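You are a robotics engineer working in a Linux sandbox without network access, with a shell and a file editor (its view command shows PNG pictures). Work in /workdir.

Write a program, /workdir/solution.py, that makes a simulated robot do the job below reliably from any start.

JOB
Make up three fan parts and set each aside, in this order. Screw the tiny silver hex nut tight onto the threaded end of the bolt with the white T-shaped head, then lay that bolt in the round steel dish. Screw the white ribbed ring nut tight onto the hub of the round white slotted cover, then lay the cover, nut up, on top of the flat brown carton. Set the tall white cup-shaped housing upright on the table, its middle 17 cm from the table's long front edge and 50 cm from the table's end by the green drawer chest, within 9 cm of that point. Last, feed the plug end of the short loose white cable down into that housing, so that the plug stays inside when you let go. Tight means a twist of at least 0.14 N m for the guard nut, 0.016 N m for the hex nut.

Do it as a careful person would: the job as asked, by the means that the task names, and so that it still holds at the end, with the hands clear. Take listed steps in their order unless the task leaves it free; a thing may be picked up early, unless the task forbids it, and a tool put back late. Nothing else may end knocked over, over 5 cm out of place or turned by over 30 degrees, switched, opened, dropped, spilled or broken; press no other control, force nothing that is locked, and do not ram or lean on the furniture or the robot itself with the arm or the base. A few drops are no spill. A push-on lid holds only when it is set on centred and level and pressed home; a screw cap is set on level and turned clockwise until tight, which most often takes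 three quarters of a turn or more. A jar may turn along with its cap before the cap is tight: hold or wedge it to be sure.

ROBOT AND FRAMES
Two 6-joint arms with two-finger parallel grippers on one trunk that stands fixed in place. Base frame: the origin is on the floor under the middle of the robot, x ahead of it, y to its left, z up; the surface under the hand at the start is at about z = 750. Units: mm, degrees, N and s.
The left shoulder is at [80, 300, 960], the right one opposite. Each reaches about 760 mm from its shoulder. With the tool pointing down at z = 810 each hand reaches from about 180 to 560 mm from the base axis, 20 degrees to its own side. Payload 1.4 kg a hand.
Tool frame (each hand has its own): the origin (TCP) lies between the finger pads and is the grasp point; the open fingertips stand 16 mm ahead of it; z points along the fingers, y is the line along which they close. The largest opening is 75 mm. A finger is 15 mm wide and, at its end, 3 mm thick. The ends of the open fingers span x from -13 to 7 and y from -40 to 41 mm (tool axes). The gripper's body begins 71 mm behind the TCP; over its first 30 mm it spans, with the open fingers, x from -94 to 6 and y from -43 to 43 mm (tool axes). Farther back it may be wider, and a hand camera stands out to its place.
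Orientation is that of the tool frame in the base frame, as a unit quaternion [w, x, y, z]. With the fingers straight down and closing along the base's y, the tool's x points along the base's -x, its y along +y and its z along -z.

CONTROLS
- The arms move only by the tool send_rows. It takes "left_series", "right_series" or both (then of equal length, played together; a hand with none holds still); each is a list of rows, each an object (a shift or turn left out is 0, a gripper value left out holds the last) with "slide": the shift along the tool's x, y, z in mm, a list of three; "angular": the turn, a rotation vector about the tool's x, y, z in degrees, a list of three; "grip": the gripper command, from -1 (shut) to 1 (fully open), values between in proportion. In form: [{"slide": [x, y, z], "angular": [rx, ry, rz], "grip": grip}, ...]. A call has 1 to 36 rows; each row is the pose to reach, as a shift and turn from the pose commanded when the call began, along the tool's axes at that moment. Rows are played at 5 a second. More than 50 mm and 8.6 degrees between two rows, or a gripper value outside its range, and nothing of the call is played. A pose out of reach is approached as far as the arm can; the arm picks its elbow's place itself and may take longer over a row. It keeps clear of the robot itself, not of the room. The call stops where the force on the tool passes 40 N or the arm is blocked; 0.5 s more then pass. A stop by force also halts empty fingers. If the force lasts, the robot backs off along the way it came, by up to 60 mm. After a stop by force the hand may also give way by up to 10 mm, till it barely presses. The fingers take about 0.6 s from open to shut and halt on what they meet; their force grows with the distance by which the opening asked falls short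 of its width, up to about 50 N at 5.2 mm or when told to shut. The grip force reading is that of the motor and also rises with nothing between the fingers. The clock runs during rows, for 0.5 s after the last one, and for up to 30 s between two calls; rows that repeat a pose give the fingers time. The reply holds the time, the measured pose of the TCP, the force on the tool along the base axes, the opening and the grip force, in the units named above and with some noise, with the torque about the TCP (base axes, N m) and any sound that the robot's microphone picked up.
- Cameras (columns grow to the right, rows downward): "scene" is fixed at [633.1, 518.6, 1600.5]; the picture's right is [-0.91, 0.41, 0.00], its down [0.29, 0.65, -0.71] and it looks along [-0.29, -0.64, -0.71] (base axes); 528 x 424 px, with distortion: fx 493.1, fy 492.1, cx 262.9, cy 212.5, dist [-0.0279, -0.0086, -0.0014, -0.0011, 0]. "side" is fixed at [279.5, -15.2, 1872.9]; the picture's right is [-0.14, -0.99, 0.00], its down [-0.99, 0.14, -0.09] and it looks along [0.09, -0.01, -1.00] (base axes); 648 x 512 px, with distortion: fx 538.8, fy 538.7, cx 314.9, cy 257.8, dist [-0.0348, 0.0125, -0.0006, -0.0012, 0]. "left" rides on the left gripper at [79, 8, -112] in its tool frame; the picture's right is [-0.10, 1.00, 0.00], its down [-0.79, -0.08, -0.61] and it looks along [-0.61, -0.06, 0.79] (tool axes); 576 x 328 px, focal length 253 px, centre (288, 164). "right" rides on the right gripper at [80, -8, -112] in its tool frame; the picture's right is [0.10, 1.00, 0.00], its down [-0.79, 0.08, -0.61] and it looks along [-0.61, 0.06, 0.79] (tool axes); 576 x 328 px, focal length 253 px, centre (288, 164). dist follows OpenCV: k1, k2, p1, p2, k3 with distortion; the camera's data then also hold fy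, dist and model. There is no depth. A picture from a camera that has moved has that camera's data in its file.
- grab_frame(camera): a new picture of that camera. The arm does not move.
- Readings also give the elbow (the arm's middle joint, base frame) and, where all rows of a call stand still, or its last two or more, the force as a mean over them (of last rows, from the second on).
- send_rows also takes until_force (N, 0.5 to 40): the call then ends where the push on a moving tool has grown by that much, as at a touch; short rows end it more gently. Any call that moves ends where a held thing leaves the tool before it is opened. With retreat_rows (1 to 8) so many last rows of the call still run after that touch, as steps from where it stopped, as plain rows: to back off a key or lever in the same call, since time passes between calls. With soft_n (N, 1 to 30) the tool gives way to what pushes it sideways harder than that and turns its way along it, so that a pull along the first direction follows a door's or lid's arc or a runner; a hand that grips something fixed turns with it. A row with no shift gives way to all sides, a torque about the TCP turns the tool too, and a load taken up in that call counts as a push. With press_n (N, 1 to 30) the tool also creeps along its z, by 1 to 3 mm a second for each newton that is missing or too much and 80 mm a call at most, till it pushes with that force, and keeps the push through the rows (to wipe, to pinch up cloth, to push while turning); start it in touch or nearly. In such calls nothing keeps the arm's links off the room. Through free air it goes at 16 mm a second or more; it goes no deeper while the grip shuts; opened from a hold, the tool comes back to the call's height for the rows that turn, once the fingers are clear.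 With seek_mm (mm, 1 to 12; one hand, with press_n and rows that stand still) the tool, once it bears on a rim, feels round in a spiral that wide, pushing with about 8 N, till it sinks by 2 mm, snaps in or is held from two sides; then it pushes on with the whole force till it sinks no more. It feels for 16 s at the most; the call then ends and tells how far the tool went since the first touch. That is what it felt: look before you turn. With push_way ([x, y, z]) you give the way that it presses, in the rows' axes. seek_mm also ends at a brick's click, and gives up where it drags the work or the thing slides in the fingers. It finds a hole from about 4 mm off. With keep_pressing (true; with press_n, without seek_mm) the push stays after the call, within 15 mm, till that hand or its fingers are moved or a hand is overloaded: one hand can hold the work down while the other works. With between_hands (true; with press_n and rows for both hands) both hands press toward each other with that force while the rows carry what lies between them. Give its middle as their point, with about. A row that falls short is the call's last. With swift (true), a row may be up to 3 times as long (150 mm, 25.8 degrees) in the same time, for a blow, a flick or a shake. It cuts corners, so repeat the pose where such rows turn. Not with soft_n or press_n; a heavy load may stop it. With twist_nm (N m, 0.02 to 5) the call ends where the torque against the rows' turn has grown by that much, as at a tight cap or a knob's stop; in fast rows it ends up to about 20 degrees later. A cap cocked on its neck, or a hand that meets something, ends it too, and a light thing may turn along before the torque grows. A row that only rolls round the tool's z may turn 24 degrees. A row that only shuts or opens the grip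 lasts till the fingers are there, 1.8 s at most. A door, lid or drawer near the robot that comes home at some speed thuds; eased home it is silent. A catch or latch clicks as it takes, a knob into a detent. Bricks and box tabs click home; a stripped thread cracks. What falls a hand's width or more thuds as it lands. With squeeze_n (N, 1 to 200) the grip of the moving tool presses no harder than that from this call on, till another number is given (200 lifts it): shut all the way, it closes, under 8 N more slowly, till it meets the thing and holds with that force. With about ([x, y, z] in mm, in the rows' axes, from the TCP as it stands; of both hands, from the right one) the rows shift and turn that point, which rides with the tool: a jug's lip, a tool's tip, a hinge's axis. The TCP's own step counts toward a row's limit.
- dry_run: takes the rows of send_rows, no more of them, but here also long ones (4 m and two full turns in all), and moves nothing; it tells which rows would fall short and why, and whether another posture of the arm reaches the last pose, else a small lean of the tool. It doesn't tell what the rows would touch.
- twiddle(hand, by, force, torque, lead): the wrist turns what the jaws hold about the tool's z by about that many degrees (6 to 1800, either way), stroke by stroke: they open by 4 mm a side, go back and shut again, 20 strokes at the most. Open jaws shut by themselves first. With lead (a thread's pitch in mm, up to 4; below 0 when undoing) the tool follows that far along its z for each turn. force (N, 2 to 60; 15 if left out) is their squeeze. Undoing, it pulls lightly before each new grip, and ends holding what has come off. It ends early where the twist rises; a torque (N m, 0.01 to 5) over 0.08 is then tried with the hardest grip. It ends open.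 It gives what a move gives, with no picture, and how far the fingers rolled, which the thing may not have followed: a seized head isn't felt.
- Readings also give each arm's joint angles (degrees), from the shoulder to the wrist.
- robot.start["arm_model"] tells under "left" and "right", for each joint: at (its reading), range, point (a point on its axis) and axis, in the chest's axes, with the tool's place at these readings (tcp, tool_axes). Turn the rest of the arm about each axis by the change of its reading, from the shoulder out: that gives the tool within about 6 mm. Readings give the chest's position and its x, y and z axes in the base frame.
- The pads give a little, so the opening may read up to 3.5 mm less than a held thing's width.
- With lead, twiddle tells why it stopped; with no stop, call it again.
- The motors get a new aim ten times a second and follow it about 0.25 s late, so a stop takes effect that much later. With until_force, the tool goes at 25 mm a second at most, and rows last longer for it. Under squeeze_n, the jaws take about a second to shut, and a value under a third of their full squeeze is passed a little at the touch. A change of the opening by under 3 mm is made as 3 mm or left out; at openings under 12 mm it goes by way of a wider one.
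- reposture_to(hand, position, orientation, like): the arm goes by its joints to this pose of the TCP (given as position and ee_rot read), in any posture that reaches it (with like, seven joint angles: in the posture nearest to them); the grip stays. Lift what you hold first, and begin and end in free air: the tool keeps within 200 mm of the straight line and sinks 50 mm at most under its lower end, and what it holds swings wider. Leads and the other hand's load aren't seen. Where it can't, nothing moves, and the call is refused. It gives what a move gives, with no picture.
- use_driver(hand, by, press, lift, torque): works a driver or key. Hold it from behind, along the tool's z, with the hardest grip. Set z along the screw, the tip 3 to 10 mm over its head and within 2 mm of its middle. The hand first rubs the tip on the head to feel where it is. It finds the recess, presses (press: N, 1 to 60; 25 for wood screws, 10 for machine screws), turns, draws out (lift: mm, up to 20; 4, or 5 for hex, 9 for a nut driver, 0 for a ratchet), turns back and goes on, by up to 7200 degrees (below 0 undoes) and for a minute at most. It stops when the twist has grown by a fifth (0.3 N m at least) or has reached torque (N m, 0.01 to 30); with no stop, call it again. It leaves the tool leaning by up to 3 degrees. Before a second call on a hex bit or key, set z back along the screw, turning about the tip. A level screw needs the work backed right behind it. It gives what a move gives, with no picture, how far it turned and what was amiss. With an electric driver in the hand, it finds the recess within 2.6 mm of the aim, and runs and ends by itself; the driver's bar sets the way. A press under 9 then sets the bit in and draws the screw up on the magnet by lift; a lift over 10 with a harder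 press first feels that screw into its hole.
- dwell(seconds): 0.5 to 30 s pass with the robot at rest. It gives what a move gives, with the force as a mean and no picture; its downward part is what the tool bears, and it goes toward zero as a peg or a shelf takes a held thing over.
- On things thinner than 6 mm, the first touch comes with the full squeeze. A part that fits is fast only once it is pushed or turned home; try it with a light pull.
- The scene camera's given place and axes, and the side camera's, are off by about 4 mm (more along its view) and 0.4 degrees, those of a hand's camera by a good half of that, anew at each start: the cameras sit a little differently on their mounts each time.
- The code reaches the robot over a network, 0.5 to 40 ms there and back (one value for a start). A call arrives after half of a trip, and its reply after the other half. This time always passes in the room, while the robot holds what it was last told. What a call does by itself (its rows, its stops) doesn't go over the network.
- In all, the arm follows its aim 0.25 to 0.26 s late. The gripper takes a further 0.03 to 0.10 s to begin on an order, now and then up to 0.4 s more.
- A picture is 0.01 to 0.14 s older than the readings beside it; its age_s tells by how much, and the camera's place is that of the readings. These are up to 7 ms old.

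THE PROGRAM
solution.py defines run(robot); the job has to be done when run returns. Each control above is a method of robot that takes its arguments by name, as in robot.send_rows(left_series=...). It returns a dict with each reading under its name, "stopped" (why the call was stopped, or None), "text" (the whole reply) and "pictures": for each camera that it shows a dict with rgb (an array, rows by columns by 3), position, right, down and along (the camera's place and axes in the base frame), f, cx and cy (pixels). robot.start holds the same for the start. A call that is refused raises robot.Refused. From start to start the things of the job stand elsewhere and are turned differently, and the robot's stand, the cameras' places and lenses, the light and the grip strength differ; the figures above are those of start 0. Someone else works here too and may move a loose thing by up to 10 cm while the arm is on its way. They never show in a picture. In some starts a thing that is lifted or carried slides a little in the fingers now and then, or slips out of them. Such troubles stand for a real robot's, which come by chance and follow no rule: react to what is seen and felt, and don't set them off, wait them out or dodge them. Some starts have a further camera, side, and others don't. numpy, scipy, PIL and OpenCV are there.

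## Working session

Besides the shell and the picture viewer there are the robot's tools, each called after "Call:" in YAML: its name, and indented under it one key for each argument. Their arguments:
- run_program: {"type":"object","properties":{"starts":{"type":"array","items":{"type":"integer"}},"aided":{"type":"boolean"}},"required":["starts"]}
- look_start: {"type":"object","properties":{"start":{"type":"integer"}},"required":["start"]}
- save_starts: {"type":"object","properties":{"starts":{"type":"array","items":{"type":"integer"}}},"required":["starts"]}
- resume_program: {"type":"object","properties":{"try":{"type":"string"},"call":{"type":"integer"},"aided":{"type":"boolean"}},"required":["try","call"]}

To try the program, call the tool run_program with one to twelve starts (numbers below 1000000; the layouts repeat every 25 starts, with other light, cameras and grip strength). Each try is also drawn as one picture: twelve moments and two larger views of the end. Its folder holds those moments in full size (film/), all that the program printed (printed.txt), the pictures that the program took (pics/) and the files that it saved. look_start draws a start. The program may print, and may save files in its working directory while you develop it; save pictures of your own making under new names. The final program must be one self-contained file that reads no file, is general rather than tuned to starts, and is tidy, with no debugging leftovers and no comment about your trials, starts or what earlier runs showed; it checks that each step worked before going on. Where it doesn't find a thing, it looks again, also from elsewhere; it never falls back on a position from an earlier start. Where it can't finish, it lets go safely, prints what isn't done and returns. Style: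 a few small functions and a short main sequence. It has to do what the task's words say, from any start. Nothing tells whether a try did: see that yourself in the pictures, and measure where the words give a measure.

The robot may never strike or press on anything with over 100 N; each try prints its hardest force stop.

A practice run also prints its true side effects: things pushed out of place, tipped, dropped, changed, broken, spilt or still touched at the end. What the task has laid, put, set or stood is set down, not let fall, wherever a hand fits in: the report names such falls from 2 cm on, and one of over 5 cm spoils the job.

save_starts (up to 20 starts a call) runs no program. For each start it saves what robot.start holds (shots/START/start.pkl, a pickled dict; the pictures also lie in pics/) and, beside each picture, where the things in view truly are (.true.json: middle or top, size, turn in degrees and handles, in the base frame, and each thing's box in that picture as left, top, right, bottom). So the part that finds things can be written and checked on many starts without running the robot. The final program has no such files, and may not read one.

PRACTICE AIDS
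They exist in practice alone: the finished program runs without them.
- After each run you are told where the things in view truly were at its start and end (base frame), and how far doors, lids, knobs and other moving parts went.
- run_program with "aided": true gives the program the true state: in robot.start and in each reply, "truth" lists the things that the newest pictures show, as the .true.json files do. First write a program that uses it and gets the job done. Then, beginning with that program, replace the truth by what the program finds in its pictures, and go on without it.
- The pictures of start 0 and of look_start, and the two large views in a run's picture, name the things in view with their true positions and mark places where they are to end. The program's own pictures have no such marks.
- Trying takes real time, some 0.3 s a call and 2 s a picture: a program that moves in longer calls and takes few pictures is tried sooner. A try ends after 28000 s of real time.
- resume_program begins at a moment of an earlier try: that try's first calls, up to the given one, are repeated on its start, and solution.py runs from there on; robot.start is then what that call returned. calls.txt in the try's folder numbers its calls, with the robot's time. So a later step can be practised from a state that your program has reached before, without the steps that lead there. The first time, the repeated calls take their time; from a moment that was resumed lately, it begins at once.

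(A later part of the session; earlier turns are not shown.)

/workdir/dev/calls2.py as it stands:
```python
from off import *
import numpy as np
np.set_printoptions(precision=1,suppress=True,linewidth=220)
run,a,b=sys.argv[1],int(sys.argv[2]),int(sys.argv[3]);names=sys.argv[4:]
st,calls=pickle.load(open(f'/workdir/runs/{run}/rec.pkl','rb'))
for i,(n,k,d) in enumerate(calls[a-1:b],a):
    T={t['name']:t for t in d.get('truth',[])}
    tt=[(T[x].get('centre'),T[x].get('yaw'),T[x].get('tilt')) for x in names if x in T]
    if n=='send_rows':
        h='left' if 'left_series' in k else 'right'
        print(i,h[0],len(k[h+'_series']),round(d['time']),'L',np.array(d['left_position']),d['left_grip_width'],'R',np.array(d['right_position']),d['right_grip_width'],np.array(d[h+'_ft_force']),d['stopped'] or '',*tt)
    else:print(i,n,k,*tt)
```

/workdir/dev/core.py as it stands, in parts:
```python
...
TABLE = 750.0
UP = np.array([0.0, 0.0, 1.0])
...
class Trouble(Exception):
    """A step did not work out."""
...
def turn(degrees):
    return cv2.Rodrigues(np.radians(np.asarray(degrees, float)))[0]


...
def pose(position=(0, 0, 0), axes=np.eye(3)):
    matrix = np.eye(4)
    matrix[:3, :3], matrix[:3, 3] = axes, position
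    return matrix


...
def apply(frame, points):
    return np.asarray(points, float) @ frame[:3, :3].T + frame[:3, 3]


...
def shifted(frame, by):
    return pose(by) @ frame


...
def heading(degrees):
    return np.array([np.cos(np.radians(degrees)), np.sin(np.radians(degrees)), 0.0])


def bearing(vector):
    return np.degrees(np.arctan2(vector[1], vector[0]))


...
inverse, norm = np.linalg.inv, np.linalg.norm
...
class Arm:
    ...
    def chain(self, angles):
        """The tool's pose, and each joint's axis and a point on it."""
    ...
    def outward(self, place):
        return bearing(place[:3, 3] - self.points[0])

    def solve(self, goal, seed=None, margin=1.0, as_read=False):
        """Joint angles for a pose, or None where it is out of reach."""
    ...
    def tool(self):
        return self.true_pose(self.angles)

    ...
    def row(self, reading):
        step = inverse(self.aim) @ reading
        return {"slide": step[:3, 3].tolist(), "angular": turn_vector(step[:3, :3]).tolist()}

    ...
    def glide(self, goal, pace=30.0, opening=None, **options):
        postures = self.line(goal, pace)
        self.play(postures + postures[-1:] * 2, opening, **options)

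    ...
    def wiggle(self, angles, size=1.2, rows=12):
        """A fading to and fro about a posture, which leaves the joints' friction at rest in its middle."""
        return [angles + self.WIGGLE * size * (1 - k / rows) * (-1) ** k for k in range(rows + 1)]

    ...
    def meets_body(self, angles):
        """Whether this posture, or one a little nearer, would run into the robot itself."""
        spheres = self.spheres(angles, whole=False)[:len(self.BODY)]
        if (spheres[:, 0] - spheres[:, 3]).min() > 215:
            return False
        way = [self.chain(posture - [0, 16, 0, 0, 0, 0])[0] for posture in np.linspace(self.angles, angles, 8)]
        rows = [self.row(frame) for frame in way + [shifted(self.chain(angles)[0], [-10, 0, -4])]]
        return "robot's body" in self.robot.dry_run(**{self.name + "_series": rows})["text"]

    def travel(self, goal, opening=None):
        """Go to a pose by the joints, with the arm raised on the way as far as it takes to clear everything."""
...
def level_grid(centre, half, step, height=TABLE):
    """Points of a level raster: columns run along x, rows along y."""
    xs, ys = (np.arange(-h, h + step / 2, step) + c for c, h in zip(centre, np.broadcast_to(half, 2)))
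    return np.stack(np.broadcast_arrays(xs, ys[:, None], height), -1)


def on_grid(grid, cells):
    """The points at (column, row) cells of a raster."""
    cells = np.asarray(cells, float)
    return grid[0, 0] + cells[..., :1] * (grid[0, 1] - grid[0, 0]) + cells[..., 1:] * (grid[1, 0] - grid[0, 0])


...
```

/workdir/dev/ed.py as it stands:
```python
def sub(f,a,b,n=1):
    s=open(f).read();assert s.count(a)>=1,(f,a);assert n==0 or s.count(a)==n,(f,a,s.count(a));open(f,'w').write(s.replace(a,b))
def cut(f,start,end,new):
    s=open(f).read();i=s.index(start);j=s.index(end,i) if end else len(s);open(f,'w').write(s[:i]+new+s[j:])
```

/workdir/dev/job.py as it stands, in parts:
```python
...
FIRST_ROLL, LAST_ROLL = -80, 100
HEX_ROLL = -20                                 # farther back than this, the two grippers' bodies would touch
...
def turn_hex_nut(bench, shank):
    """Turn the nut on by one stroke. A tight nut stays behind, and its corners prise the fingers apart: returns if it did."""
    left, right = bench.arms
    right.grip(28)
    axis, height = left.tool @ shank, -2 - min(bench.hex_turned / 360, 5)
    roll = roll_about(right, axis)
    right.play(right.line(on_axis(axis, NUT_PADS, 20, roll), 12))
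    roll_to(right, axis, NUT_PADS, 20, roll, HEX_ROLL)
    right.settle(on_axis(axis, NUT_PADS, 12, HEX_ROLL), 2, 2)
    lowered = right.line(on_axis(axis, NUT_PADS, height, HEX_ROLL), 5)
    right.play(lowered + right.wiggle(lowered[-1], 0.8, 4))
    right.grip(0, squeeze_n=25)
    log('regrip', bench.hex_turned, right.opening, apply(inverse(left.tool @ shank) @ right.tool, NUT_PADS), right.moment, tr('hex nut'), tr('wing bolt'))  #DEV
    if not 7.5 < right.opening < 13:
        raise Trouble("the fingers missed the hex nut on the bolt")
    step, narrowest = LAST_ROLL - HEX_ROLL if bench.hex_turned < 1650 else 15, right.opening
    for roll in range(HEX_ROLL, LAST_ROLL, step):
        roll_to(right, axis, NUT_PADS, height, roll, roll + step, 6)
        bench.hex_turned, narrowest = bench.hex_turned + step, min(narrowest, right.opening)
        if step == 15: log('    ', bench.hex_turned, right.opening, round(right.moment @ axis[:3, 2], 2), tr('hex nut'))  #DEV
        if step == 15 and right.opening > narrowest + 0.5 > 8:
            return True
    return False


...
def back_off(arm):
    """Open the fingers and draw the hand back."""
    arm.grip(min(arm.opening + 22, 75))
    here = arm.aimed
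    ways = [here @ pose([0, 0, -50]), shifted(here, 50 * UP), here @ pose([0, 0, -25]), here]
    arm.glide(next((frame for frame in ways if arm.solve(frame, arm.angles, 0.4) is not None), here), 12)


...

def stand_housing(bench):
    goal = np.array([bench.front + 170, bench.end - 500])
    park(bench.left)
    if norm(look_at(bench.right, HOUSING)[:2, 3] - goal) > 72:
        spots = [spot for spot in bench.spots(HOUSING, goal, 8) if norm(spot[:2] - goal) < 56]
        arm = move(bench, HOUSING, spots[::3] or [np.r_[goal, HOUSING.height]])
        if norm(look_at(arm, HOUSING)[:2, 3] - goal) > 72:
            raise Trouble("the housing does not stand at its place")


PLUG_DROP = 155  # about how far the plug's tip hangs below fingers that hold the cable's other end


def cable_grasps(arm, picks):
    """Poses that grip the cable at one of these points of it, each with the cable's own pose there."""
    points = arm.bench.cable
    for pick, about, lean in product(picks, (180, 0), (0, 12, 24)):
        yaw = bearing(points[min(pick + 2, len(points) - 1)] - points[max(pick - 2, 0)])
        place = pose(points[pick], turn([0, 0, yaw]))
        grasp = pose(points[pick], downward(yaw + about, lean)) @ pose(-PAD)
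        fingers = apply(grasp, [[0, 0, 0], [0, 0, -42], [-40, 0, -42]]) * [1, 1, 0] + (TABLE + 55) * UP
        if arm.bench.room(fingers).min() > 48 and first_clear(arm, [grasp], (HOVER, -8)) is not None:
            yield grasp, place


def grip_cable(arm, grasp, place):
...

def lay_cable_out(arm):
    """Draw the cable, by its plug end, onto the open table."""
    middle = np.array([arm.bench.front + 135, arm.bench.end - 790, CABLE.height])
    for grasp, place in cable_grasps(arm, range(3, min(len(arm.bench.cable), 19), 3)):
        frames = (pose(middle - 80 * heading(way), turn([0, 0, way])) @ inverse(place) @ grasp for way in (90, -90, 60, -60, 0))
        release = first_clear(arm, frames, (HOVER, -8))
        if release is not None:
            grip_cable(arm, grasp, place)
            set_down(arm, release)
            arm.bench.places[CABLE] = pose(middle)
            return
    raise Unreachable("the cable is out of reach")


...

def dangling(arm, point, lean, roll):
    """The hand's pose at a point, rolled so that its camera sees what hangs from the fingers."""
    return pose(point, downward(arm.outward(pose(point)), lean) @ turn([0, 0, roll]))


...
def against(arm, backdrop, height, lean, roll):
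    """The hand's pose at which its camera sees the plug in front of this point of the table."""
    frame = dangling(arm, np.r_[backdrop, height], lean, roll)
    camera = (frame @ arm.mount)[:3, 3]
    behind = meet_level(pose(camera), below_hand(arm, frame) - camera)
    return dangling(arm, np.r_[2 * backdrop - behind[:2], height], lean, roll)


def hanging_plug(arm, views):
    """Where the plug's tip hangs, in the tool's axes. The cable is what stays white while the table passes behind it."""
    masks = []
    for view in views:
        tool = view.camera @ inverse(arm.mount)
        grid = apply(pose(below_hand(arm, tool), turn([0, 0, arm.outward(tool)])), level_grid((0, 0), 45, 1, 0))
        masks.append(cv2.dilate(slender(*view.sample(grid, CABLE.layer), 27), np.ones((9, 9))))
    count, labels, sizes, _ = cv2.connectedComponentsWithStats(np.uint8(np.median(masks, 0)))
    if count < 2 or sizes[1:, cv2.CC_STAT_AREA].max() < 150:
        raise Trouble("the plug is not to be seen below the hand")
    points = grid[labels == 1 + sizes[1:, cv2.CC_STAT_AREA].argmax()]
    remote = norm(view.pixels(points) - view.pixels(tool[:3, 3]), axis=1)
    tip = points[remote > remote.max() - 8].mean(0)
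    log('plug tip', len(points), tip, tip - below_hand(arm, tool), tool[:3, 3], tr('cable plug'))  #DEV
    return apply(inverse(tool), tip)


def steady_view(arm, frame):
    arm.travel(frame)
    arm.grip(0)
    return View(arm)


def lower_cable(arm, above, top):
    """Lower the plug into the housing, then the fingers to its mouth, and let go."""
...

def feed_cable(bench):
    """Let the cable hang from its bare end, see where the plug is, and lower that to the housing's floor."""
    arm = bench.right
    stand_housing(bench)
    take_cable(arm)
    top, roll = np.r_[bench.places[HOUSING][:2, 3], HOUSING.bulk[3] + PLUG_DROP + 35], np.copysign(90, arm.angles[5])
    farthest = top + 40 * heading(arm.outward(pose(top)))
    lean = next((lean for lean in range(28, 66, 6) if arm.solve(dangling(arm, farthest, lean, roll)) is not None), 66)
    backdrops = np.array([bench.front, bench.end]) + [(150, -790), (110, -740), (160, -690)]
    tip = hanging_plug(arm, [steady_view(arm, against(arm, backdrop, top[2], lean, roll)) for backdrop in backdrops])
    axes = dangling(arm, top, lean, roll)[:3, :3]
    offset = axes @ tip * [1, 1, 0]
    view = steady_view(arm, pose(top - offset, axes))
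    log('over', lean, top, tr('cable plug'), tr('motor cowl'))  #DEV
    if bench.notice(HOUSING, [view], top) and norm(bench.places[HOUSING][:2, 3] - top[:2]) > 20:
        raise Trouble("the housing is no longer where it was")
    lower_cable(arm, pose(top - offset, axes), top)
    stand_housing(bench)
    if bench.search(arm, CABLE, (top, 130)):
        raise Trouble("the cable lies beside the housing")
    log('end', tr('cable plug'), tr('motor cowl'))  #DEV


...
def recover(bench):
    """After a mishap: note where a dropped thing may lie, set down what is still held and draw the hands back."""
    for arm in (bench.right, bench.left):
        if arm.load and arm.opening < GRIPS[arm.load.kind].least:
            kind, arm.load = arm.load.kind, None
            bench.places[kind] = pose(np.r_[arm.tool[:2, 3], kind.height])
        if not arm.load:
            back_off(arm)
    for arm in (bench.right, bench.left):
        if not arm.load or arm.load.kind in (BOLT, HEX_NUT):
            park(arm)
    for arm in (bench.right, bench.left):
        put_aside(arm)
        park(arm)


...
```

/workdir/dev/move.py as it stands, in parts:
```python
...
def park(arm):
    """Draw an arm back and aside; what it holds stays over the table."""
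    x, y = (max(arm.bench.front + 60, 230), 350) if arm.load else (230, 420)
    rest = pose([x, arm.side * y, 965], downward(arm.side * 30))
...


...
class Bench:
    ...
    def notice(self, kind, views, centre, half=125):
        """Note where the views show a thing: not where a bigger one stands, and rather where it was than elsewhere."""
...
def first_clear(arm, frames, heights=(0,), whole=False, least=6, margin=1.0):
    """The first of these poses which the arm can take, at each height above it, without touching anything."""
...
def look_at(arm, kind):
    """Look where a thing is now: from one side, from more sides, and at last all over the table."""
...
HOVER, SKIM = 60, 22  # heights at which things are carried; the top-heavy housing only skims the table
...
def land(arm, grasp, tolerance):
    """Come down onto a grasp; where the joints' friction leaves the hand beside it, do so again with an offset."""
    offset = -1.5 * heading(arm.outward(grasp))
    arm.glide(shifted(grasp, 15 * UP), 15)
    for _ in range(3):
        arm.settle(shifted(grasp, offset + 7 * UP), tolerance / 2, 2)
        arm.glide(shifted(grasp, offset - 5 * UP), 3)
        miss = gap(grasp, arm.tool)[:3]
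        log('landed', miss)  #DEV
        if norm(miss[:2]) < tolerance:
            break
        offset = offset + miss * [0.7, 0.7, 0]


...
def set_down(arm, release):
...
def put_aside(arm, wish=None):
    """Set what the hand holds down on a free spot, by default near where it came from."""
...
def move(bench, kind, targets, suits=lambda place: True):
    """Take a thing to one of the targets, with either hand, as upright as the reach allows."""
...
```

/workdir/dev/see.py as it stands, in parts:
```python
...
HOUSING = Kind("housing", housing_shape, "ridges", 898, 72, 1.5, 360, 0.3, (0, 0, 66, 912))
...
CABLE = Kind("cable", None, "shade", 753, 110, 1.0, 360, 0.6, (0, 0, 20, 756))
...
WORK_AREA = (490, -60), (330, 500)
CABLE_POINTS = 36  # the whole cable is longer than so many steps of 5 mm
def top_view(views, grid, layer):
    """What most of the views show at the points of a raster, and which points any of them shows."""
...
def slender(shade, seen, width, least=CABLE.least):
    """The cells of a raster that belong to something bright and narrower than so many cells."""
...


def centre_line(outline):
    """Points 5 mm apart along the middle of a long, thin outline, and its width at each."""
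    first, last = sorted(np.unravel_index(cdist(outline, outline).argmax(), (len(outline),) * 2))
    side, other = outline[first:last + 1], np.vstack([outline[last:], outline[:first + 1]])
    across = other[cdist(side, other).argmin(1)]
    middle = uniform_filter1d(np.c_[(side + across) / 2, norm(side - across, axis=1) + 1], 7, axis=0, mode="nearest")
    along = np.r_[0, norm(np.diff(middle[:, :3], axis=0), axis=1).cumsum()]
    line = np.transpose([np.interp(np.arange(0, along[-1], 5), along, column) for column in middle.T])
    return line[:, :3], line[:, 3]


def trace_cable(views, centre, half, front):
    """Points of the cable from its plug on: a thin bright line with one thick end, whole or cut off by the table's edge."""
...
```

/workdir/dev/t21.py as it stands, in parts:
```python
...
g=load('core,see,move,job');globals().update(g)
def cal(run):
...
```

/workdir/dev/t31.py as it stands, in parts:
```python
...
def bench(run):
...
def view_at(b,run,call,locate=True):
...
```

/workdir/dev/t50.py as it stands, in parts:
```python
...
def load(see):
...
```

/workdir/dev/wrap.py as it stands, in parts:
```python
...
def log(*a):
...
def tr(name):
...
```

```bash
cd /workdir/dev; python3 t44.py | grep ^035 | cut -c1-110; cd ../runs; grep -v located 035_start152/out.txt | sed -n 9,34p | cut -c1-200; echo ...;  grep -v located 035_start152/out.txt | grep -A60 "holding housing" | grep -v "^\[[0-9]* [0-9]*s\]     " | cut -c1-220 | head -48
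```

```text
035_start152 [-0.4  0.6 23.7 16. ] [-0.2  0.4 22.8 16. ]       0.61  [ 6.77  0.   14.61] [ 4.33 -0.    9.85] [
035_start154 [ 0.9  1.7 23.8 18. ] [-0.   0.5 23.  18. ]       0.39  [ 2.3   0.   15.22] [ 4.16 -0.   10.47] [
035_start158 [-0.6  0.5 23.7 16. ] [ 0.3  0.6 22.9 17. ]       0.24  [ 1.57  0.   14.34] [ 3.04 -0.    9.59] [
035_start159 [-0.7  0.9 23.7 17. ] [-0.6 -0.3 23.  17. ]       0.47  [ 5.31  0.   14.59] [ 5.1 -0.   9.8] [ 1.
035_start160 [-0.5  0.1 24.  17. ] [-0.5 -0.1 22.  18. ]       0.53  [ 5.48  0.   15.71] [ 4.49  0.   10.95] [
035_start161 [ 0.6 -0.2 23.1 17. ] [ 0.4  0.2 23.1 18. ]       0.53  [ 6.13  0.   14.45] [4.29 0.   9.68] [ 2.
035_start162 [ 0.1 -0.  23.2 18. ] [ 1.3 -0.3 22.4 18. ]       0.45  [ 5.75  0.   14.34] [ 4.42 -0.    9.59] [
035_start165 [-1.2  0.2 23.9 18. ] [-0.  -0.1 23.2 18. ]       0.49  [ 5.46  0.   14.7 ] [ 4.54 -0.    9.92] [
[76 176s] bolt [356.51  55.94 761.  ] 268.5 0.87
[80 186s] landed [-1.79  1.6  -0.87]
[81 188s] holding bolt 31.7
[85 200s] hex nut [354.93 -69.91 754.7 ] 22.5 0.91
[90 212s] landed [-1.77 -1.59 -2.87]
[91 214s] holding hex nut 0.0
[91 214s] TROUBLE fit_hex_nut Trouble('the fingers missed the hex nut') 
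[97 231s] set down bolt [-4.1   0.64 -0.1   0.47  0.39 -0.29] [0.3 0.6 2.8]
[103 246s] bolt [359.78  54.36 761.  ] 321.5 0.84
[107 256s] landed [-1.16  0.97 -0.41]
[108 258s] holding bolt 31.7
[112 270s] hex nut [344.48 -78.4  754.7 ] 37.5 0.87
[114 273s] hex nut [344.7  -78.56 754.7 ] 0.0 0.93
[118 282s] landed [-1.85 -1.66 -2.83]
[119 284s] holding hex nut 11.2
[123 291s] station [ 305. -120.  870.] 80
[133 315s] shank [ 1.05  0.12 -0.38] 27.774260135526518 [ 1.29 -1.98 -0.57] [array([1.46, 1.51]), array([-0.4 ,  1.66]), array([-0.88, -0.49]), array([ 0.96, -0.63])]
[133 315s] hex nut's face [339.27 -74.73 755.  ] 0 0.61
[134 319s] nut [ 6.77  0.   14.61] [ 4.33 -0.    9.85] [ 1.5  -0.25 -6.26]
[135 322s] pressed [ 0.97 -0.31 -1.59] 11.2 ([321.0, -137.0, 896.0], 21.0, 14) ([318.0, -132.0, 873.0], 31.0, 16)
[136 327s] turned [-0.36  0.94 -1.32] 11.2 ([320.0, -136.0, 892.0], -100.0, 16) ([317.0, -131.0, 870.0], 31.0, 16)
[137 329s] pulled [ 0.37  0.97 -2.68] 11.2 ([321.0, -139.0, 905.0], -100.0, 14) ([318.0, -135.0, 883.0], 31.0, 13)
[144 346s] regrip 0 11.4 [-0.5   0.02  1.62] [ 0.    0.01 -0.03] ([320.0, -139.0, 900.0], -100.0, 14) ([317.0, -134.0, 878.0], 31.0, 15)
[151 365s] regrip 120 11.4 [-0.55  0.22  3.  ] [ 0.04 -0.01  0.01] ([321.0, -138.0, 898.0], 141.0, 15) ([318.0, -133.0, 876.0], 31.0, 15)
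[158 384s] regrip 240 11.4 [-1.25 -0.02  1.83] [ 0.04 -0.05  0.  ] ([321.0, -137.0, 897.0], 21.0, 15) ([318.0, -132.0, 875.0], 31.0, 15)
[165 403s] regrip 360 11.4 [-0.18 -0.45  3.41] [-0.03 -0.06 -0.01] ([321.0, -137.0, 896.0], -100.0, 15) ([318.0, -132.0, 875.0], 31.0, 15)
...
[496 1119s] holding housing 1.6
[500 1128s] set down housing [-1.55  1.49 -0.76  0.09  0.16  0.46] [2.9 1.9 4.4]
[505 1136s] housing [417.25 -61.81 898.  ] 253.0 0.57
[507 1140s] housing [416.87 -61.89 898.  ] 245.5 0.57
[526 1187s] line 39 [ 453.5  -260.24  753.  ] [ 305.71 -267.71  753.  ] 9.6 [3.93 4.56]
[530 1195s] line 40 [ 454.23 -264.13  753.  ] [ 305.65 -268.8   753.  ] 11.3 [4.29 4.67]
[532 1200s] cable there [-2 -1  0  1  2]
[535 1208s] landed [-1.28  0.15 -1.32]
[536 1210s] holding cable 2.3
[546 1225s] plug tip 974 [ 413.25 -345.09  946.56] [23.56 11.58 -0.  ] [ 366.25 -401.57 1101.56] ([405.0, -367.0, 985.0], 122.0, 79)
[549 1230s] over 28 [ 416.87  -61.89 1102.  ] ([426.0, -92.0, 985.0], 173.0, 80) ([424.0, 3.0, 831.0], -110.0, 0)
[549 1230s] housing [417.78   8.18 898.  ] 253.0 0.42
[549 1230s] TROUBLE feed_cable Trouble('the housing is no longer where it was') 
[554 1242s] set down cable [-3.19 -1.6  -0.04 -0.37  0.66 -0.49] [-1.   0.   4.2]
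[560 1255s] housing [420.24   7.54 898.  ] 258.5 0.4
[568 1270s] line 45 [ 448.9  -228.05  753.  ] [ 310.69 -257.7   753.  ] 11.1 [4.75 4.9 ]
[570 1276s] cable there [-3 -2 -1  0  1  2]
[573 1284s] landed [-2.02 -0.16 -1.44]
[574 1286s] holding cable 2.1
[584 1301s] TROUBLE feed_cable Trouble('the plug is not to be seen below the hand') 
[589 1312s] set down cable [-3.18  0.61  0.32  0.23  0.74 -0.  ] [-0.5 -1.3  4.5]
[595 1325s] housing [420.22   7.59 898.  ] 260.0 0.42
[641 1434s] TROUBLE feed_cable Trouble('the cable is not to be found') 
[648 1449s] housing [420.2    7.52 898.  ] 258.5 0.36
[686 1549s] TROUBLE feed_cable Trouble('the cable is not to be found') 
[693 1563s] housing [420.3    7.35 898.  ] 260.0 0.38
[731 1668s] TROUBLE feed_cable Trouble('the cable is not to be found') 
[738 1682s] housing [420.7    7.87 898.  ] 241.5 0.39
[776 1792s] TROUBLE feed_cable Trouble('the cable is not to be found') 
```

```bash
cd /workdir/runs; grep -v located 035_start160/out.txt | grep -B8 -A12 "TROUBLE lay_cover" | cut -c1-200; grep -v located 035_start165/out.txt | grep  "carton\|set down cover" | cut -c1-200
```

```text
[356 798s] cover [ 315.91 -201.48  762.  ] 0 0.72
[358 803s] regrip 540 44.2 0.0 [ 0.19 -1.44  1.13] ([317.0, -200.0, 778.0], -11.0, 0) ([315.0, -205.0, 765.0], -120.0, 0)
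[362 808s]     570 0.35 -24.5 [-0.4  0.  18.5] ([318.0, -205.0, 778.0], -37.0, 0) ([315.0, -208.0, 765.0], -127.0, 0)
[363 809s]     600 0.36 -24.5 [-4.4 -0.9 17.3] ([310.0, -205.0, 778.0], -67.0, 0) ([306.0, -208.0, 765.0], -152.0, 0)
[364 811s]     630 0.34 -24.5 [-3.5  0.  16.3] ([306.0, -203.0, 778.0], -97.0, 0) ([301.0, -203.0, 765.0], 178.0, 0)
[365 812s]     660 0.42 -24.5 [ 4.1 -1.  15.4] ([309.0, -198.0, 778.0], -127.0, 0) ([305.0, -195.0, 765.0], 148.0, 0)
[372 824s] carton [386.93 187.5  800.  ] 0.0 0.91
[386 833s] cover [ 309.44 -199.26  762.  ] 0 0.76
[389 838s] TROUBLE lay_cover_on_carton Trouble("right hand out of reach, approached as far as the arm can: row 1 (row 1: the arm would meet the robot's body; short by 4.0 mm and 0.0 degrees)") 
[391 840s] TROUBLE recover Trouble("right hand out of reach, approached as far as the arm can: row 1 (row 1: the arm would meet the robot's body; short by 11.0 mm and 0.0 degrees)") 
[393 842s] TROUBLE recover Trouble("right hand out of reach, approached as far as the arm can: row 1 (row 1: the arm would meet the robot's body; short by 10.0 mm and 0.0 degrees)") 
[395 844s] TROUBLE recover Trouble("right hand out of reach, approached as far as the arm can: row 1 (row 1: the arm would meet the robot's body; short by 10.0 mm and 0.0 degrees)") 
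[401 854s] carton [385.84 187.73 800.  ] 0.0 0.91
[411 861s] cover [ 309.97 -199.23  762.  ] 0 0.76
[415 870s] landed [-1.76  1.6  -5.62]
[416 871s] holding cover 44.0
[420 882s] set down cover [-2.29  0.96  1.34  0.27  0.51 -0.08] [-0.1 -0.1  3.6]
[425 890s] cover [387.44 185.53 812.  ] 0 0.76
[428 898s] housing [ 598.63 -221.48  898.  ] 203.0 0.63
[430 902s] housing [ 598.57 -221.6   898.  ] 218.5 0.55
[435 915s] landed [3.02 0.63 8.2 ]
[74 141s] carton [443.6  184.66 800.  ] 0.0 0.91
[401 897s] carton [478.26 176.16 800.  ] -1.5 0.9
[415 930s] set down cover [-2.91 -2.08 -1.06 -0.27  0.6   0.13] [-0.4 -1.3  2.8]
[431 970s] set down cover [-2.06  1.71 -0.33  0.37  0.87 -0.01] [ 0.5 -0.4  2.3]
```

```bash
cd /workdir/dev; grep -v located ../runs/035_start152/out.txt | grep -B4 -A12 "row 3" | cut -c1-200; python3 calls2.py 035_start160 383 397 | cut -c1-200;  python3 pics.py 035_start152:560-600 zoom=0.75 cols=3 crop=0,0,576,260
```

```text
[291 712s] regrip 2040 11.4 [-1.45  1.01  8.3 ] [ 0.04 -0.02 -0.02] ([321.0, -135.0, 893.0], 24.0, 15) ([319.0, -132.0, 876.0], 31.0, 15)
[292 713s]      2055 11.2 -0.08 ([321.0, -136.0, 893.0], 21.0, 15)
[293 714s]      2070 9.9 -0.09 ([320.0, -137.0, 894.0], 22.0, 15)
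[294 716s]      2085 9.9 -0.12 ([320.0, -137.0, 894.0], 20.0, 15)
[295 717s] TROUBLE fit_hex_nut Trouble('stopped in row 3 (right hand): the held thing left the tool; the commanded pose is now the measured one') 
[304 741s] set down bolt [-3.    1.26  0.09  0.61  0.75 -0.2 ] [-1.3  2.   3.9]
[310 756s] bolt [365.27  51.04 761.  ] 321.5 0.91
[314 766s] landed [-0.96  0.82 -0.62]
[315 767s] holding bolt 31.7
[318 770s] station [ 305. -120.  870.] 80
[328 794s] shank [1.12 0.58 0.14] 27.950969599972908 [ 2.72 -4.65 -1.31] [array([1.01, 1.49]), array([-0.65,  1.16]), array([-1.13, -1.51]), array([ 1.09, -0.26])]
[334 806s] regrip 2085 11.4 [ 0.07 -0.3   6.95] [ 0.06 -0.02 -0.01] ([320.0, -137.0, 895.0], 23.0, 11) ([319.0, -134.0, 878.0], 31.0, 11)
[335 807s]      2100 11.2 -0.06 ([320.0, -137.0, 895.0], 21.0, 11)
[336 808s]      2115 10.1 -0.09 ([320.0, -137.0, 896.0], 23.0, 11)
[337 809s]      2130 10.4 -0.23 ([320.0, -138.0, 896.0], 18.0, 11)
[338 811s]      2145 11.2 -0.15 ([319.0, -138.0, 894.0], 19.0, 11)
[344 824s] regrip 2145 11.4 [ 1.39 -1.12  7.42] [ 0.   -0.06 -0.04] ([319.0, -138.0, 894.0], 21.0, 11) ([317.0, -135.0, 877.0], 31.0, 11)
383 l 14 829 L [232.9 416.8 967.6] 51.8 R [ 234.8 -421.4  964.2] 65.9 [-1.4 -2.6 -2.4] 
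384 dry_run {'right_series': [{'slide': [8.89835576809827, 2.355645656433552, -49.722101602024395], 'angular': [-0.3940566695699727, -15.426286926481213, -0.2242402797263615]}, {'slide': [0.9482768967
385 r 15 833 L [233.  417.  967.7] 51.8 R [ 281.6 -216.1  857.5] 75.0 [ 3.8 -0.2 -0.4] 
386 grab_frame {'camera': 'right'}
387 r 5 835 L [233.1 417.1 967.8] 51.8 R [ 281.5 -216.1  857.5] 72.0 [3.2 0.1 0.8] 
388 r 6 837 L [233.1 417.2 967.9] 51.8 R [ 302.  -195.   810.6] 72.0 [ 0.8 -0.5  1.8] 
389 r 14 838 L [233.1 417.2 967.9] 51.8 R [ 302.6 -194.8  808.7] 72.0 [-0.2 -1.9  2. ] 
390 r 5 839 L [233.2 417.2 967.9] 51.8 R [ 302.6 -195.   807.7] 75.0 [ 0.1 -0.2  2.1] 
391 r 7 840 L [233.2 417.3 967.9] 51.8 R [ 302.5 -195.   807.7] 75.0 [-0.1 -1.4  2.6] 
392 r 5 842 L [233.2 417.3 968. ] 51.8 R [ 302.4 -195.   807.6] 75.0 [ 0.7 -1.5  1.5] 
393 r 7 842 L [233.2 417.3 968. ] 51.8 R [ 302.4 -195.   807.6] 75.0 [ 1.1 -2.1  1.9] 
394 r 5 844 L [233.5 417.4 968.1] 51.8 R [ 302.3 -195.   807.5] 75.0 [ 0.4 -0.6  1.2] 
395 r 7 844 L [233.5 417.4 968.1] 51.8 R [ 302.3 -195.   807.5] 75.0 [ 0.4 -0.6  2.1] 
396 r 18 849 L [233.6 417.6 968.2] 51.8 R [ 233.8 -420.   961.8] 75.0 [ 0.4  0.5 -0.8] 
397 reposture_to {'hand': 'right', 'position': [234.84498994829056, -421.1295876597251, 967.0138794611524], 'orientation': [np.float64(0.009926056803727058), np.float64(0.3194646844040349), np.float64
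```

View /workdir/v/a.png

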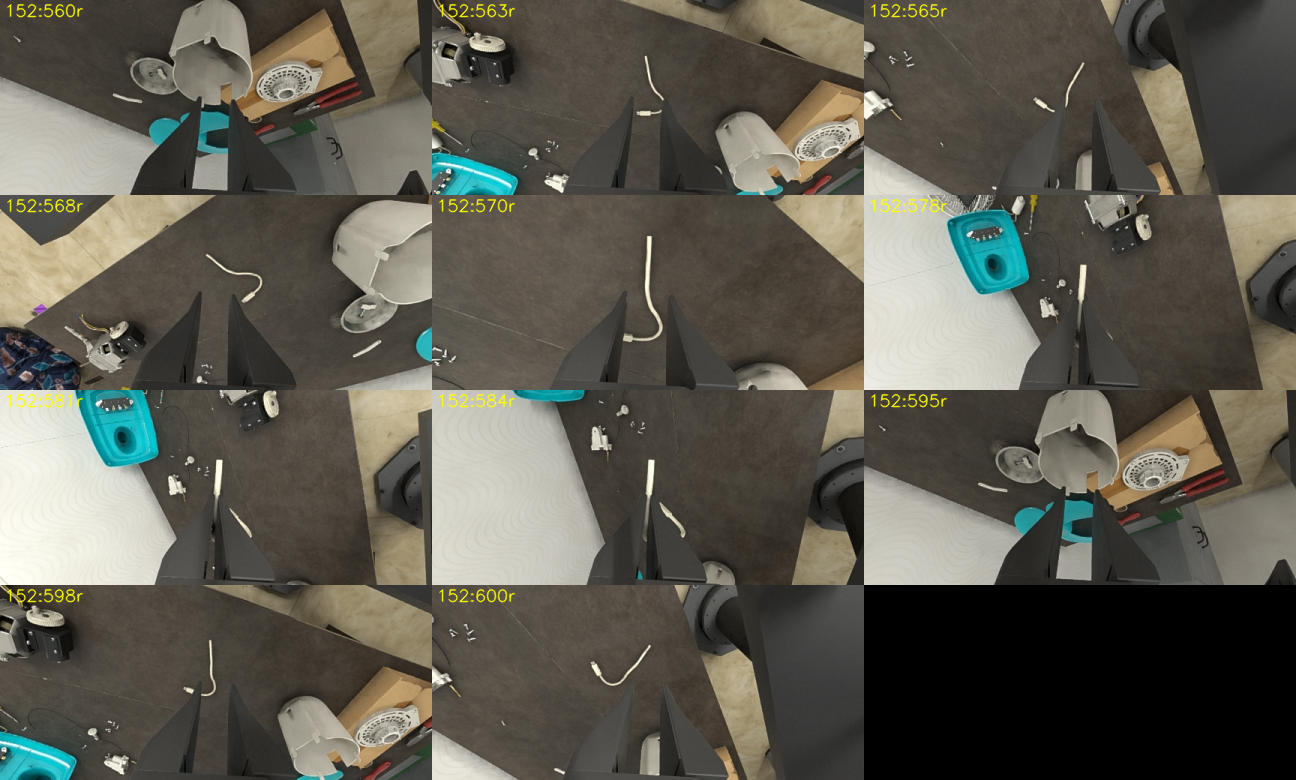

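```bash
cd /workdir/runs; for f in 03[0-5]_*/out.txt; do grep -v located $f | grep -A1 "s\] over " | awk -v f=${f:0:12} '/ over /{l=$4} /housing \[/{printf "%s:%s/%s ", f, l,$NF}'; done; echo; grep -h "plug tip" 03[0-5]_*/out.txt | sed 's/.*plug tip //' | awk -F'[][]' '{printf "%s[%s] ", $1,$4}'; cat ../dev/t16.py | head -30
```

```text
030_start103:40/0.38 030_start106:40/0.56 030_start107:28/0.36 030_start118:34/0.58 030_start119:34/0.58 030_start136:34/0.38 030_start142:28/0.49 031_start125:28/0.47 031_start129:28/0.39 031_start130:34/0.65 031_start134:34/0.48 031_start135:28/0.42 031_start146:34/0.59 032_start126:28/0.44 032_start131:40/0.54 032_start133:40/0.61 032_start140:34/0.5 032_start148:34/0.36 034_start153:46/0.61 034_start155:34/0.59 034_start156:34/0.57 034_start157:28/0.38 034_start164:40/0.59 035_start152:28/0.42 035_start154:28/0.44 035_start158:40/0.6 035_start159:34/0.46 035_start160:28/0.49 035_start161:34/0.41 035_start162:28/0.56 035_start165:34/0.48 
1077 [ 3.77  7.26 -0.  ] 1112 [-3.66 -3.46 -0.  ] 1107 [-3.96  4.76  0.  ] 1087 [2.72 0.68 0.  ] 1087 [2.32 2.49 0.  ] 1041 [-0.63  0.39 -0.  ] 1000 [0.31 3.47 0.  ] 1341 [  2.52 -12.57  -0.  ] 1082 [-1.87 -0.98  0.  ] 1155 [0.39 1.6  0.  ] 1294 [  3.55 -12.61  -0.  ] 1366 [ -2.57 -11.7    0.  ] 1029 [ 3.11  1.19 -0.  ] 1373 [  2.41 -12.41   0.  ] 1090 [ 0.05 -4.73 -0.  ] 1105 [ 2.22  2.65 -0.  ] 1310 [ -1.3  -10.05  -0.  ] 1021 [-1.24  7.2  -0.  ] 870 [14.47  8.83 -0.  ] 1082 [ 2.8  -3.52  0.  ] 984 [-4.39 -7.83 -0.  ] 1200 [-4.93  5.79  0.  ] 1138 [ 0.4   3.53 -0.  ] 974 [23.56 11.58 -0.  ] 1006 [ 0.64 -1.08 -0.  ] 1109 [4.47 1.53 0.  ] 1272 [  3.08 -13.8   -0.  ] 1341 [ -1.58 -11.26   0.  ] 968 [ 0.83 -0.72  0.  ] 993 [-5.35 -5.4   0.  ] 1266 [ -2.16 -12.47   0.  ] from off import *
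g=load('core,see');S=[];g['log']=lambda *a:S.append(a);globals().update(g)
N={BOLT:'wing bolt',HEX_NUT:'hex nut',RING_NUT:'guard nut',COVER:'front cover',DISH:'steel screw dish',HOUSING:'motor cowl',CARTON:'flat carton',PLUG:'cable plug'}
for run in RUNS2+RUNS:
    A,V=survey(g,run);T=V[-1].truth;t=time.time();S.clear()
    for k in N:find(k,V)
    off=S[1][1][:2]-T['hex nut']['centre'][:2];fr,en=table_corner(V);o=np.array(T['flat carton']['centre'][:2])-[350,190]+off
    print(run,'%.0fs'%(time.time()-t),'edge %.0f %.0f'%(fr-o[0]-190,en-o[1]-450),*['| %s %.0f,%.0f y%.0f %.2f'%(k.name[:4],*(s[1][:2]-off-T[N[k]].get('centre',T[N[k]].get('top'))[:2]),s[2],s[3]) for k,s in zip(N,S)],len(follow_cable(V,pose(S[-1][1],turn([0,0,S[-1][2]])),fr)))
```

```bash
cd /workdir/dev; for f in core see move job; do cp $f.py ${f}_v6.py; done; cat > e_14.py <<'EOF'
from ed import *
sub('move.py','offset = -1.5 * heading(arm.outward(grasp))','offset = -3 * heading(arm.outward(grasp))')
sub('core.py','''        rows = [self.row(frame) for frame in way + [shifted(self.chain(angles)[0], [-10, 0, -4])]]
''','''        way += [self.chain(posture)[0] for posture in self.wiggle(angles, 1.6)[:2]] + [shifted(self.chain(angles)[0], [-10, 0, -4])]
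        rows = [self.row(frame) for frame in way]
''')
sub('job.py','''    ways = [here @ pose([0, 0, -50]), shifted(here, 50 * UP), here @ pose([0, 0, -25]), here]
    arm.glide(next((frame for frame in ways if arm.solve(frame, arm.angles, 0.4) is not None), here), 12)
''','''    for frame in (here @ pose([0, 0, -50]), shifted(here, 50 * UP), here @ pose([0, 0, -25])):
        angles = arm.solve(frame, arm.angles, 0.4)
        if angles is not None and not arm.meets_body(angles):
            return arm.glide(frame, 12)
''')
sub('job.py','''    step, narrowest = LAST_ROLL - HEX_ROLL if bench.hex_turned < 1650 else 15, right.opening
    for roll in range(HEX_ROLL, LAST_ROLL, step):
''','''    last = LAST_ROLL - (30 if right.opening > 10.6 else 0)  # held by its corners: stop so that the next grip meets flats
    step, narrowest = last - HEX_ROLL if bench.hex_turned < 1650 else 15, right.opening
    for roll in range(HEX_ROLL, last, step):
''')
sub('see.py','''    first, last = sorted(np.unravel_index(cdist(outline, outline).argmax(), (len(outline),) * 2))
    side, other = outline[first:last + 1], np.vstack([outline[last:], outline[:first + 1]])
''','''    spread = sum(norm(np.roll(outline, k, 0) - np.roll(outline, -k, 0), axis=1) for k in range(4, 25, 4))  # least at the two ends
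    outline, spread = (np.roll(values, -spread.argmin(), 0) for values in (outline, spread))
    third = len(outline) // 3
    last = third + spread[third:-third].argmin()
    side, other = outline[:last + 1], np.vstack([outline[last:], outline[:1]])
''')
cut('job.py','def stand_housing(bench):','PLUG_DROP = ','''def housing_goal(bench):
    return np.array([bench.front + 170, bench.end - 500, HOUSING.height])


def housing_placed(bench):
    return norm(bench.places[HOUSING][:3, 3] - housing_goal(bench)) < 72


def stand_housing(bench):
    goal = housing_goal(bench)
    park(bench.left)
    look_at(bench.right, HOUSING)
    if not housing_placed(bench):
        spots = [spot for spot in bench.spots(HOUSING, goal, 8) if norm(spot - goal) < 56]
        look_at(move(bench, HOUSING, spots[::3] or [goal]), HOUSING)
    if not housing_placed(bench):
        raise Trouble("the housing does not stand at its place")


''')
cut('job.py','def cable_grasps(arm, picks):','        place = pose(points[pick]','''def cable_grasps(arm, picks):
    """Poses that grip the cable at one of these points of it, each with the cable's own pose there, x toward its nearer end."""
    points = arm.bench.cable
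    for pick, about, lean in product(picks, (180, 0), (0, 12, 24)):
        yaw = bearing(points[min(pick + 2, len(points) - 1)] - points[max(pick - 2, 0)]) + (180 if pick < 19 else 0)
''')
cut('job.py','def lay_cable_out(arm):','def dangling(','''def cable_release(arm, held):
    """The pose at which a hand leaves the cable stretched out on the open table, or None."""
    middle = np.array([arm.bench.front + 135, arm.bench.end - 790, CABLE.height])
    frames = (pose(middle + 80 * heading(way), turn([0, 0, way])) @ inverse(held) for way in (-90, 90, -120, 120, 180))
    return first_clear(arm, frames, (HOVER, -8))


def lay_cable_out(arm):
    """Draw the held cable out straight and let go of it. Where it hangs, its free end touches down first."""
    release = cable_release(arm, arm.load.held)
    if release is None:
        return put_aside(arm)
    end = release @ arm.load.held
    if arm.tool[2, 3] > TABLE + PLUG_DROP:
        arm.travel(shifted(release, (PLUG_DROP + 20) * UP - 120 * end[:3, 0]))
        arm.glide(shifted(release, HOVER * UP), 10)
    set_down(arm, release)
    arm.bench.places[CABLE] = pose(apply(end, [-80, 0, 0]))


def take_cable(arm):
    """Grip the cable near its bare end. Where that end is out of reach, first draw the cable out by its other end."""
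    for _ in range(3):
        look_at(arm, CABLE)
        count = len(arm.bench.cable)
        for grasp, place in cable_grasps(arm, [count - 6] if count > CABLE_POINTS else []):
            return grip_cable(arm, grasp, place)
        for grasp, place in cable_grasps(arm, range(3, min(count, 19), 3)):
            if cable_release(arm, inverse(grasp) @ place) is not None:
                grip_cable(arm, grasp, place)
                lay_cable_out(arm)
                break
    raise Trouble("the cable's end is not to be reached")


''')
sub('job.py','''    """Where the plug's tip hangs, in the tool's axes. The cable is what stays white while the table passes behind it."""''',
'''    """Where the plug's tip hangs, in the tool's axes, or None. The cable is what stays white while the table passes behind it."""''')
sub('job.py','''.max() < 150:
        raise Trouble("the plug is not to be seen below the hand")
''','''.max() < 600:
        log('plug hidden', sizes[1:, cv2.CC_STAT_AREA])  #DEV
        return None
''')
cut('job.py','def feed_cable(bench):','    stand_housing(bench)\n    if bench.search','''def plug_over(arm, top):
    """The hand's pose that lets the plug hang over a point, leaning far enough to reach there and to see the plug."""
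    roll, farthest = np.copysign(90, arm.angles[5]), top + 40 * heading(arm.outward(pose(top)))
    backdrops = np.array([arm.bench.front, arm.bench.end]) + [(150, -790), (110, -740), (160, -690)]
    leans = [lean for lean in range(28, 71, 6) if arm.solve(dangling(arm, farthest, lean, roll)) is not None]
    for lean in leans[:5:2]:
        tip = hanging_plug(arm, [steady_view(arm, against(arm, backdrop, top[2], lean, roll)) for backdrop in backdrops])
        if tip is not None:
            log('over', lean, top, tr('cable plug'), tr('motor cowl'))  #DEV
            axes = dangling(arm, top, lean, roll)[:3, :3]
            return pose(top - axes @ tip * [1, 1, 0], axes)
    raise Trouble("the plug is not to be seen below the hand")


def aim_plug(arm):
    """Hold the plug over the housing, and follow the housing if it has been moved. Returns the hand's pose and the point aimed at."""
    for _ in range(3):
        top = np.r_[arm.bench.places[HOUSING][:2, 3], HOUSING.bulk[3] + PLUG_DROP + 35]
        above = plug_over(arm, top)
        if not arm.bench.notice(HOUSING, [steady_view(arm, above)], top):
            break
        if norm(arm.bench.places[HOUSING][:2, 3] - top[:2]) < 20:
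            return above, top
        if not housing_placed(arm.bench):
            break
    raise Trouble("the housing is no longer at its place")


def feed_cable(bench):
    """Let the cable hang from its bare end, see where the plug is, and lower that to the housing's floor."""
    arm = bench.right
    stand_housing(bench)
    take_cable(arm)
    above, top = aim_plug(arm)
    lower_cable(arm, above, top)
''')
sub('job.py','''    for arm in (bench.right, bench.left):
        put_aside(arm)
        park(arm)
''','''    for arm in (bench.right, bench.left):
        if arm.load and arm.load.kind is CABLE:
            lay_cable_out(arm)
        put_aside(arm)
        park(arm)
''')
EOF
python3 e_14.py; python3 build.py core,see,move,job; python3 lint.py; cat > t52.py <<'EOF'
from t21 import *
import glob
old={};exec(open('core.py').read()+open('see_v6.py').read(),old)
new=g['centre_line'];g['log']=lambda *a:None
for f in sorted(glob.glob('cal_0[23]*.pkl'))[-34:]:
    run=f[4:-4]
    try:A,V,b=cal(run)
    except Exception as e:print(run,e);continue
    grid=level_grid(WORK_AREA[0],np.add(WORK_AREA[1],CABLE.half),1,CABLE.height);tv=top_view(V,grid,'shade');g['top_view']=lambda *a:tv
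    out=[]
    for fn in (old['centre_line'],new):
        g['centre_line']=fn;c=g['trace_cable'](V,np.array(WORK_AREA[0]),WORK_AREA[1],b.front);out.append((len(c),c[0,:2].round(),c[-1,:2].round()) if len(c) else None)
    g['top_view']=top_view
    print(run,*out,flush=True)
EOF
timeout 560 python3 t52.py | sed 's/array//g'
```

```text
unused local grip in play
unused local errors in cameras
unused local along in centre_line
unused local farthest in plug_over
unused local k in call
unused: ['layout', 'os', 'time', 'zlib']
024_start5 (17, ([ 283., -173.]), ([ 240., -106.])) (17, ([ 282., -174.]), ([ 240., -106.]))
024_start7 (42, ([ 201., -403.]), ([ 212., -595.])) (41, ([ 198., -408.]), ([ 210., -595.]))
024_start9 (37, ([ 257., -358.]), ([ 306., -200.])) (36, ([ 256., -354.]), ([ 308., -201.]))
025_start10 (42, ([ 445., -403.]), ([ 402., -216.])) (42, ([ 447., -403.]), ([ 402., -216.]))
025_start14 (17, ([ 288., -216.]), ([ 246., -148.])) (17, ([ 287., -216.]), ([ 246., -149.]))
025_start19 (41, ([ 488., -271.]), ([ 399., -435.])) (41, ([ 489., -271.]), ([ 397., -433.]))
025_start3 (12, ([ 310., -184.]), ([ 273., -223.])) (12, ([ 310., -184.]), ([ 272., -223.]))
025_start9 (38, ([ 256., -363.]), ([ 307., -200.])) (37, ([ 257., -358.]), ([ 309., -200.]))
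027_start22 (32, ([ 302., -439.]), ([ 192., -338.])) (32, ([ 301., -440.]), ([ 192., -338.]))
027_start3 (12, ([ 312., -183.]), ([ 274., -222.])) (12, ([ 312., -183.]), ([ 274., -222.]))
027_start6 (19, ([ 414., -500.]), ([ 333., -465.])) (19, ([ 414., -502.]), ([ 334., -464.]))
027_start7 (42, ([ 203., -404.]), ([ 215., -595.])) (42, ([ 201., -404.]), ([ 214., -595.]))
027_start9 (36, ([ 258., -356.]), ([ 305., -202.])) (36, ([ 258., -353.]), ([ 309., -200.]))
028_start101 (42, ([ 319., -403.]), ([ 460., -274.])) (41, ([ 325., -403.]), ([ 461., -275.]))
028_start108 (41, ([ 282., -145.]), ([ 365., -312.])) (41, ([ 284., -148.]), ([ 365., -317.]))
028_start111 (40, ([ 406., -301.]), ([ 537., -188.])) (40, ([ 412., -301.]), ([ 539., -191.]))
028_start113 (42, ([ 403., -366.]), ([ 523., -216.])) (42, ([ 405., -366.]), ([ 525., -217.]))
028_start116 (41, ([ 427., -284.]), ([ 594., -199.])) (41, ([ 431., -283.]), ([ 598., -200.]))
028_start122 (31, ([ 299., -440.]), ([ 191., -344.])) (31, ([ 299., -441.]), ([ 191., -344.]))
029_start101 (42, ([ 318., -404.]), ([ 460., -276.])) (42, ([ 320., -406.]), ([ 461., -277.]))
029_start111 (40, ([ 406., -301.]), ([ 538., -189.])) (40, ([ 412., -301.]), ([ 540., -191.]))
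029_start117 (41, ([ 387., -341.]), ([ 260., -478.])) (41, ([ 387., -341.]), ([ 258., -476.]))
029_start120 (41, ([ 316., -294.]), ([ 476., -195.])) (41, ([ 322., -294.]), ([ 480., -195.]))
029_start122 (32, ([ 298., -440.]), ([ 190., -338.])) (32, ([ 298., -440.]), ([ 190., -338.]))
029_start124 (38, ([ 406., -304.]), ([ 240., -251.])) (38, ([ 406., -305.]), ([ 240., -251.]))
030_start107 (42, ([ 198., -408.]), ([ 214., -598.])) (42, ([ 200., -408.]), ([ 212., -598.]))
030_start119 (41, ([ 490., -270.]), ([ 401., -434.])) (41, ([ 489., -270.]), ([ 399., -433.]))
030_start121 (42, ([ 393., -368.]), ([ 375., -559.])) (41, ([ 390., -372.]), ([ 374., -558.]))
031_start127 None None
031_start134 (38, ([ 258., -363.]), ([ 308., -200.])) (38, ([ 258., -362.]), ([ 311., -199.]))
032_start128 (12, ([ 313., -183.]), ([ 275., -223.])) (12, ([ 313., -183.]), ([ 275., -223.]))
032_start131 (19, ([ 414., -501.]), ([ 334., -462.])) (19, ([ 414., -501.]), ([ 334., -464.]))
032_start133 (41, ([ 286., -145.]), ([ 365., -315.])) (41, ([ 285., -150.]), ([ 364., -320.]))
032_start138 (41, ([ 402., -368.]), ([ 518., -221.])) (41, ([ 407., -366.]), ([ 523., -220.]))
```

```bash
cd /workdir/dev; cat > t53.py <<'EOF'
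from t31 import *
g['log']=lambda *a:a[0]=='line' and print('   ',*a)
run='035_start152';b,V=bench(run)
calls=pickle.load(open(f'../runs/{run}/rec.pkl','rb'))[1]
P=[n for n in range(596,642) if calls[n-1][0]=='grab_frame'];print(P)
vs=[view_at(b,run,n) for n in P];ims=[]
for S in (vs[:1],vs[:2],vs[:3],vs[3:12],vs[12:]):
    c=trace_cable(S,np.array([390,-250]),125,b.front);print(len(c))
    grid=level_grid((390,-250),130,1,753);im,seen=top_view(S,grid,'shade');m=slender(im,seen,19)
    ims.append(np.vstack([np.uint8(np.exp(im).clip(0,255)),m*255]))
    for o in cv2.findContours(m,cv2.RETR_EXTERNAL,cv2.CHAIN_APPROX_NONE)[0]:
        if len(o)>70:p,w=centre_line(on_grid(grid,o[:,0]));print('  outline',len(o),len(p),w.round().astype(int))
cv2.imwrite('/workdir/v/a.png',np.hstack(ims))
EOF
python3 t53.py
```

```text
[598, 600, 603, 605, 607, 609, 611, 613, 615, 617, 619, 621, 624, 626, 628, 630, 632, 634, 636, 638, 640]
0
  outline 275 30 [2 5 5 5 5 5 5 5 5 5 5 5 5 5 5 5 5 5 5 5 5 5 5 5 5 5 5 5 5 2]
0
  outline 209 22 [ 1  2  2  3  4  4  5  5  5  5  5  6  5  5  5 11 12 13 13 12  9  5]
0
  outline 87 9 [2 4 4 3 4 5 5 5 3]
  outline 227 24 [ 1  2  2  3  4  4  5  5  5  5  5  5  5  6  5  5  6 11 12 13 13 12 10  4]
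0
  outline 180 19 [ 1  3  3  5  5  5  5  5  5  5  5  6 11 12 13 13 12  9  3]
0
  outline 78 7 [2 5 5 5 6 5 6]
  outline 172 17 [2 5 5 5 5 5 5 5 5 5 5 5 5 6 5 3 2]
```

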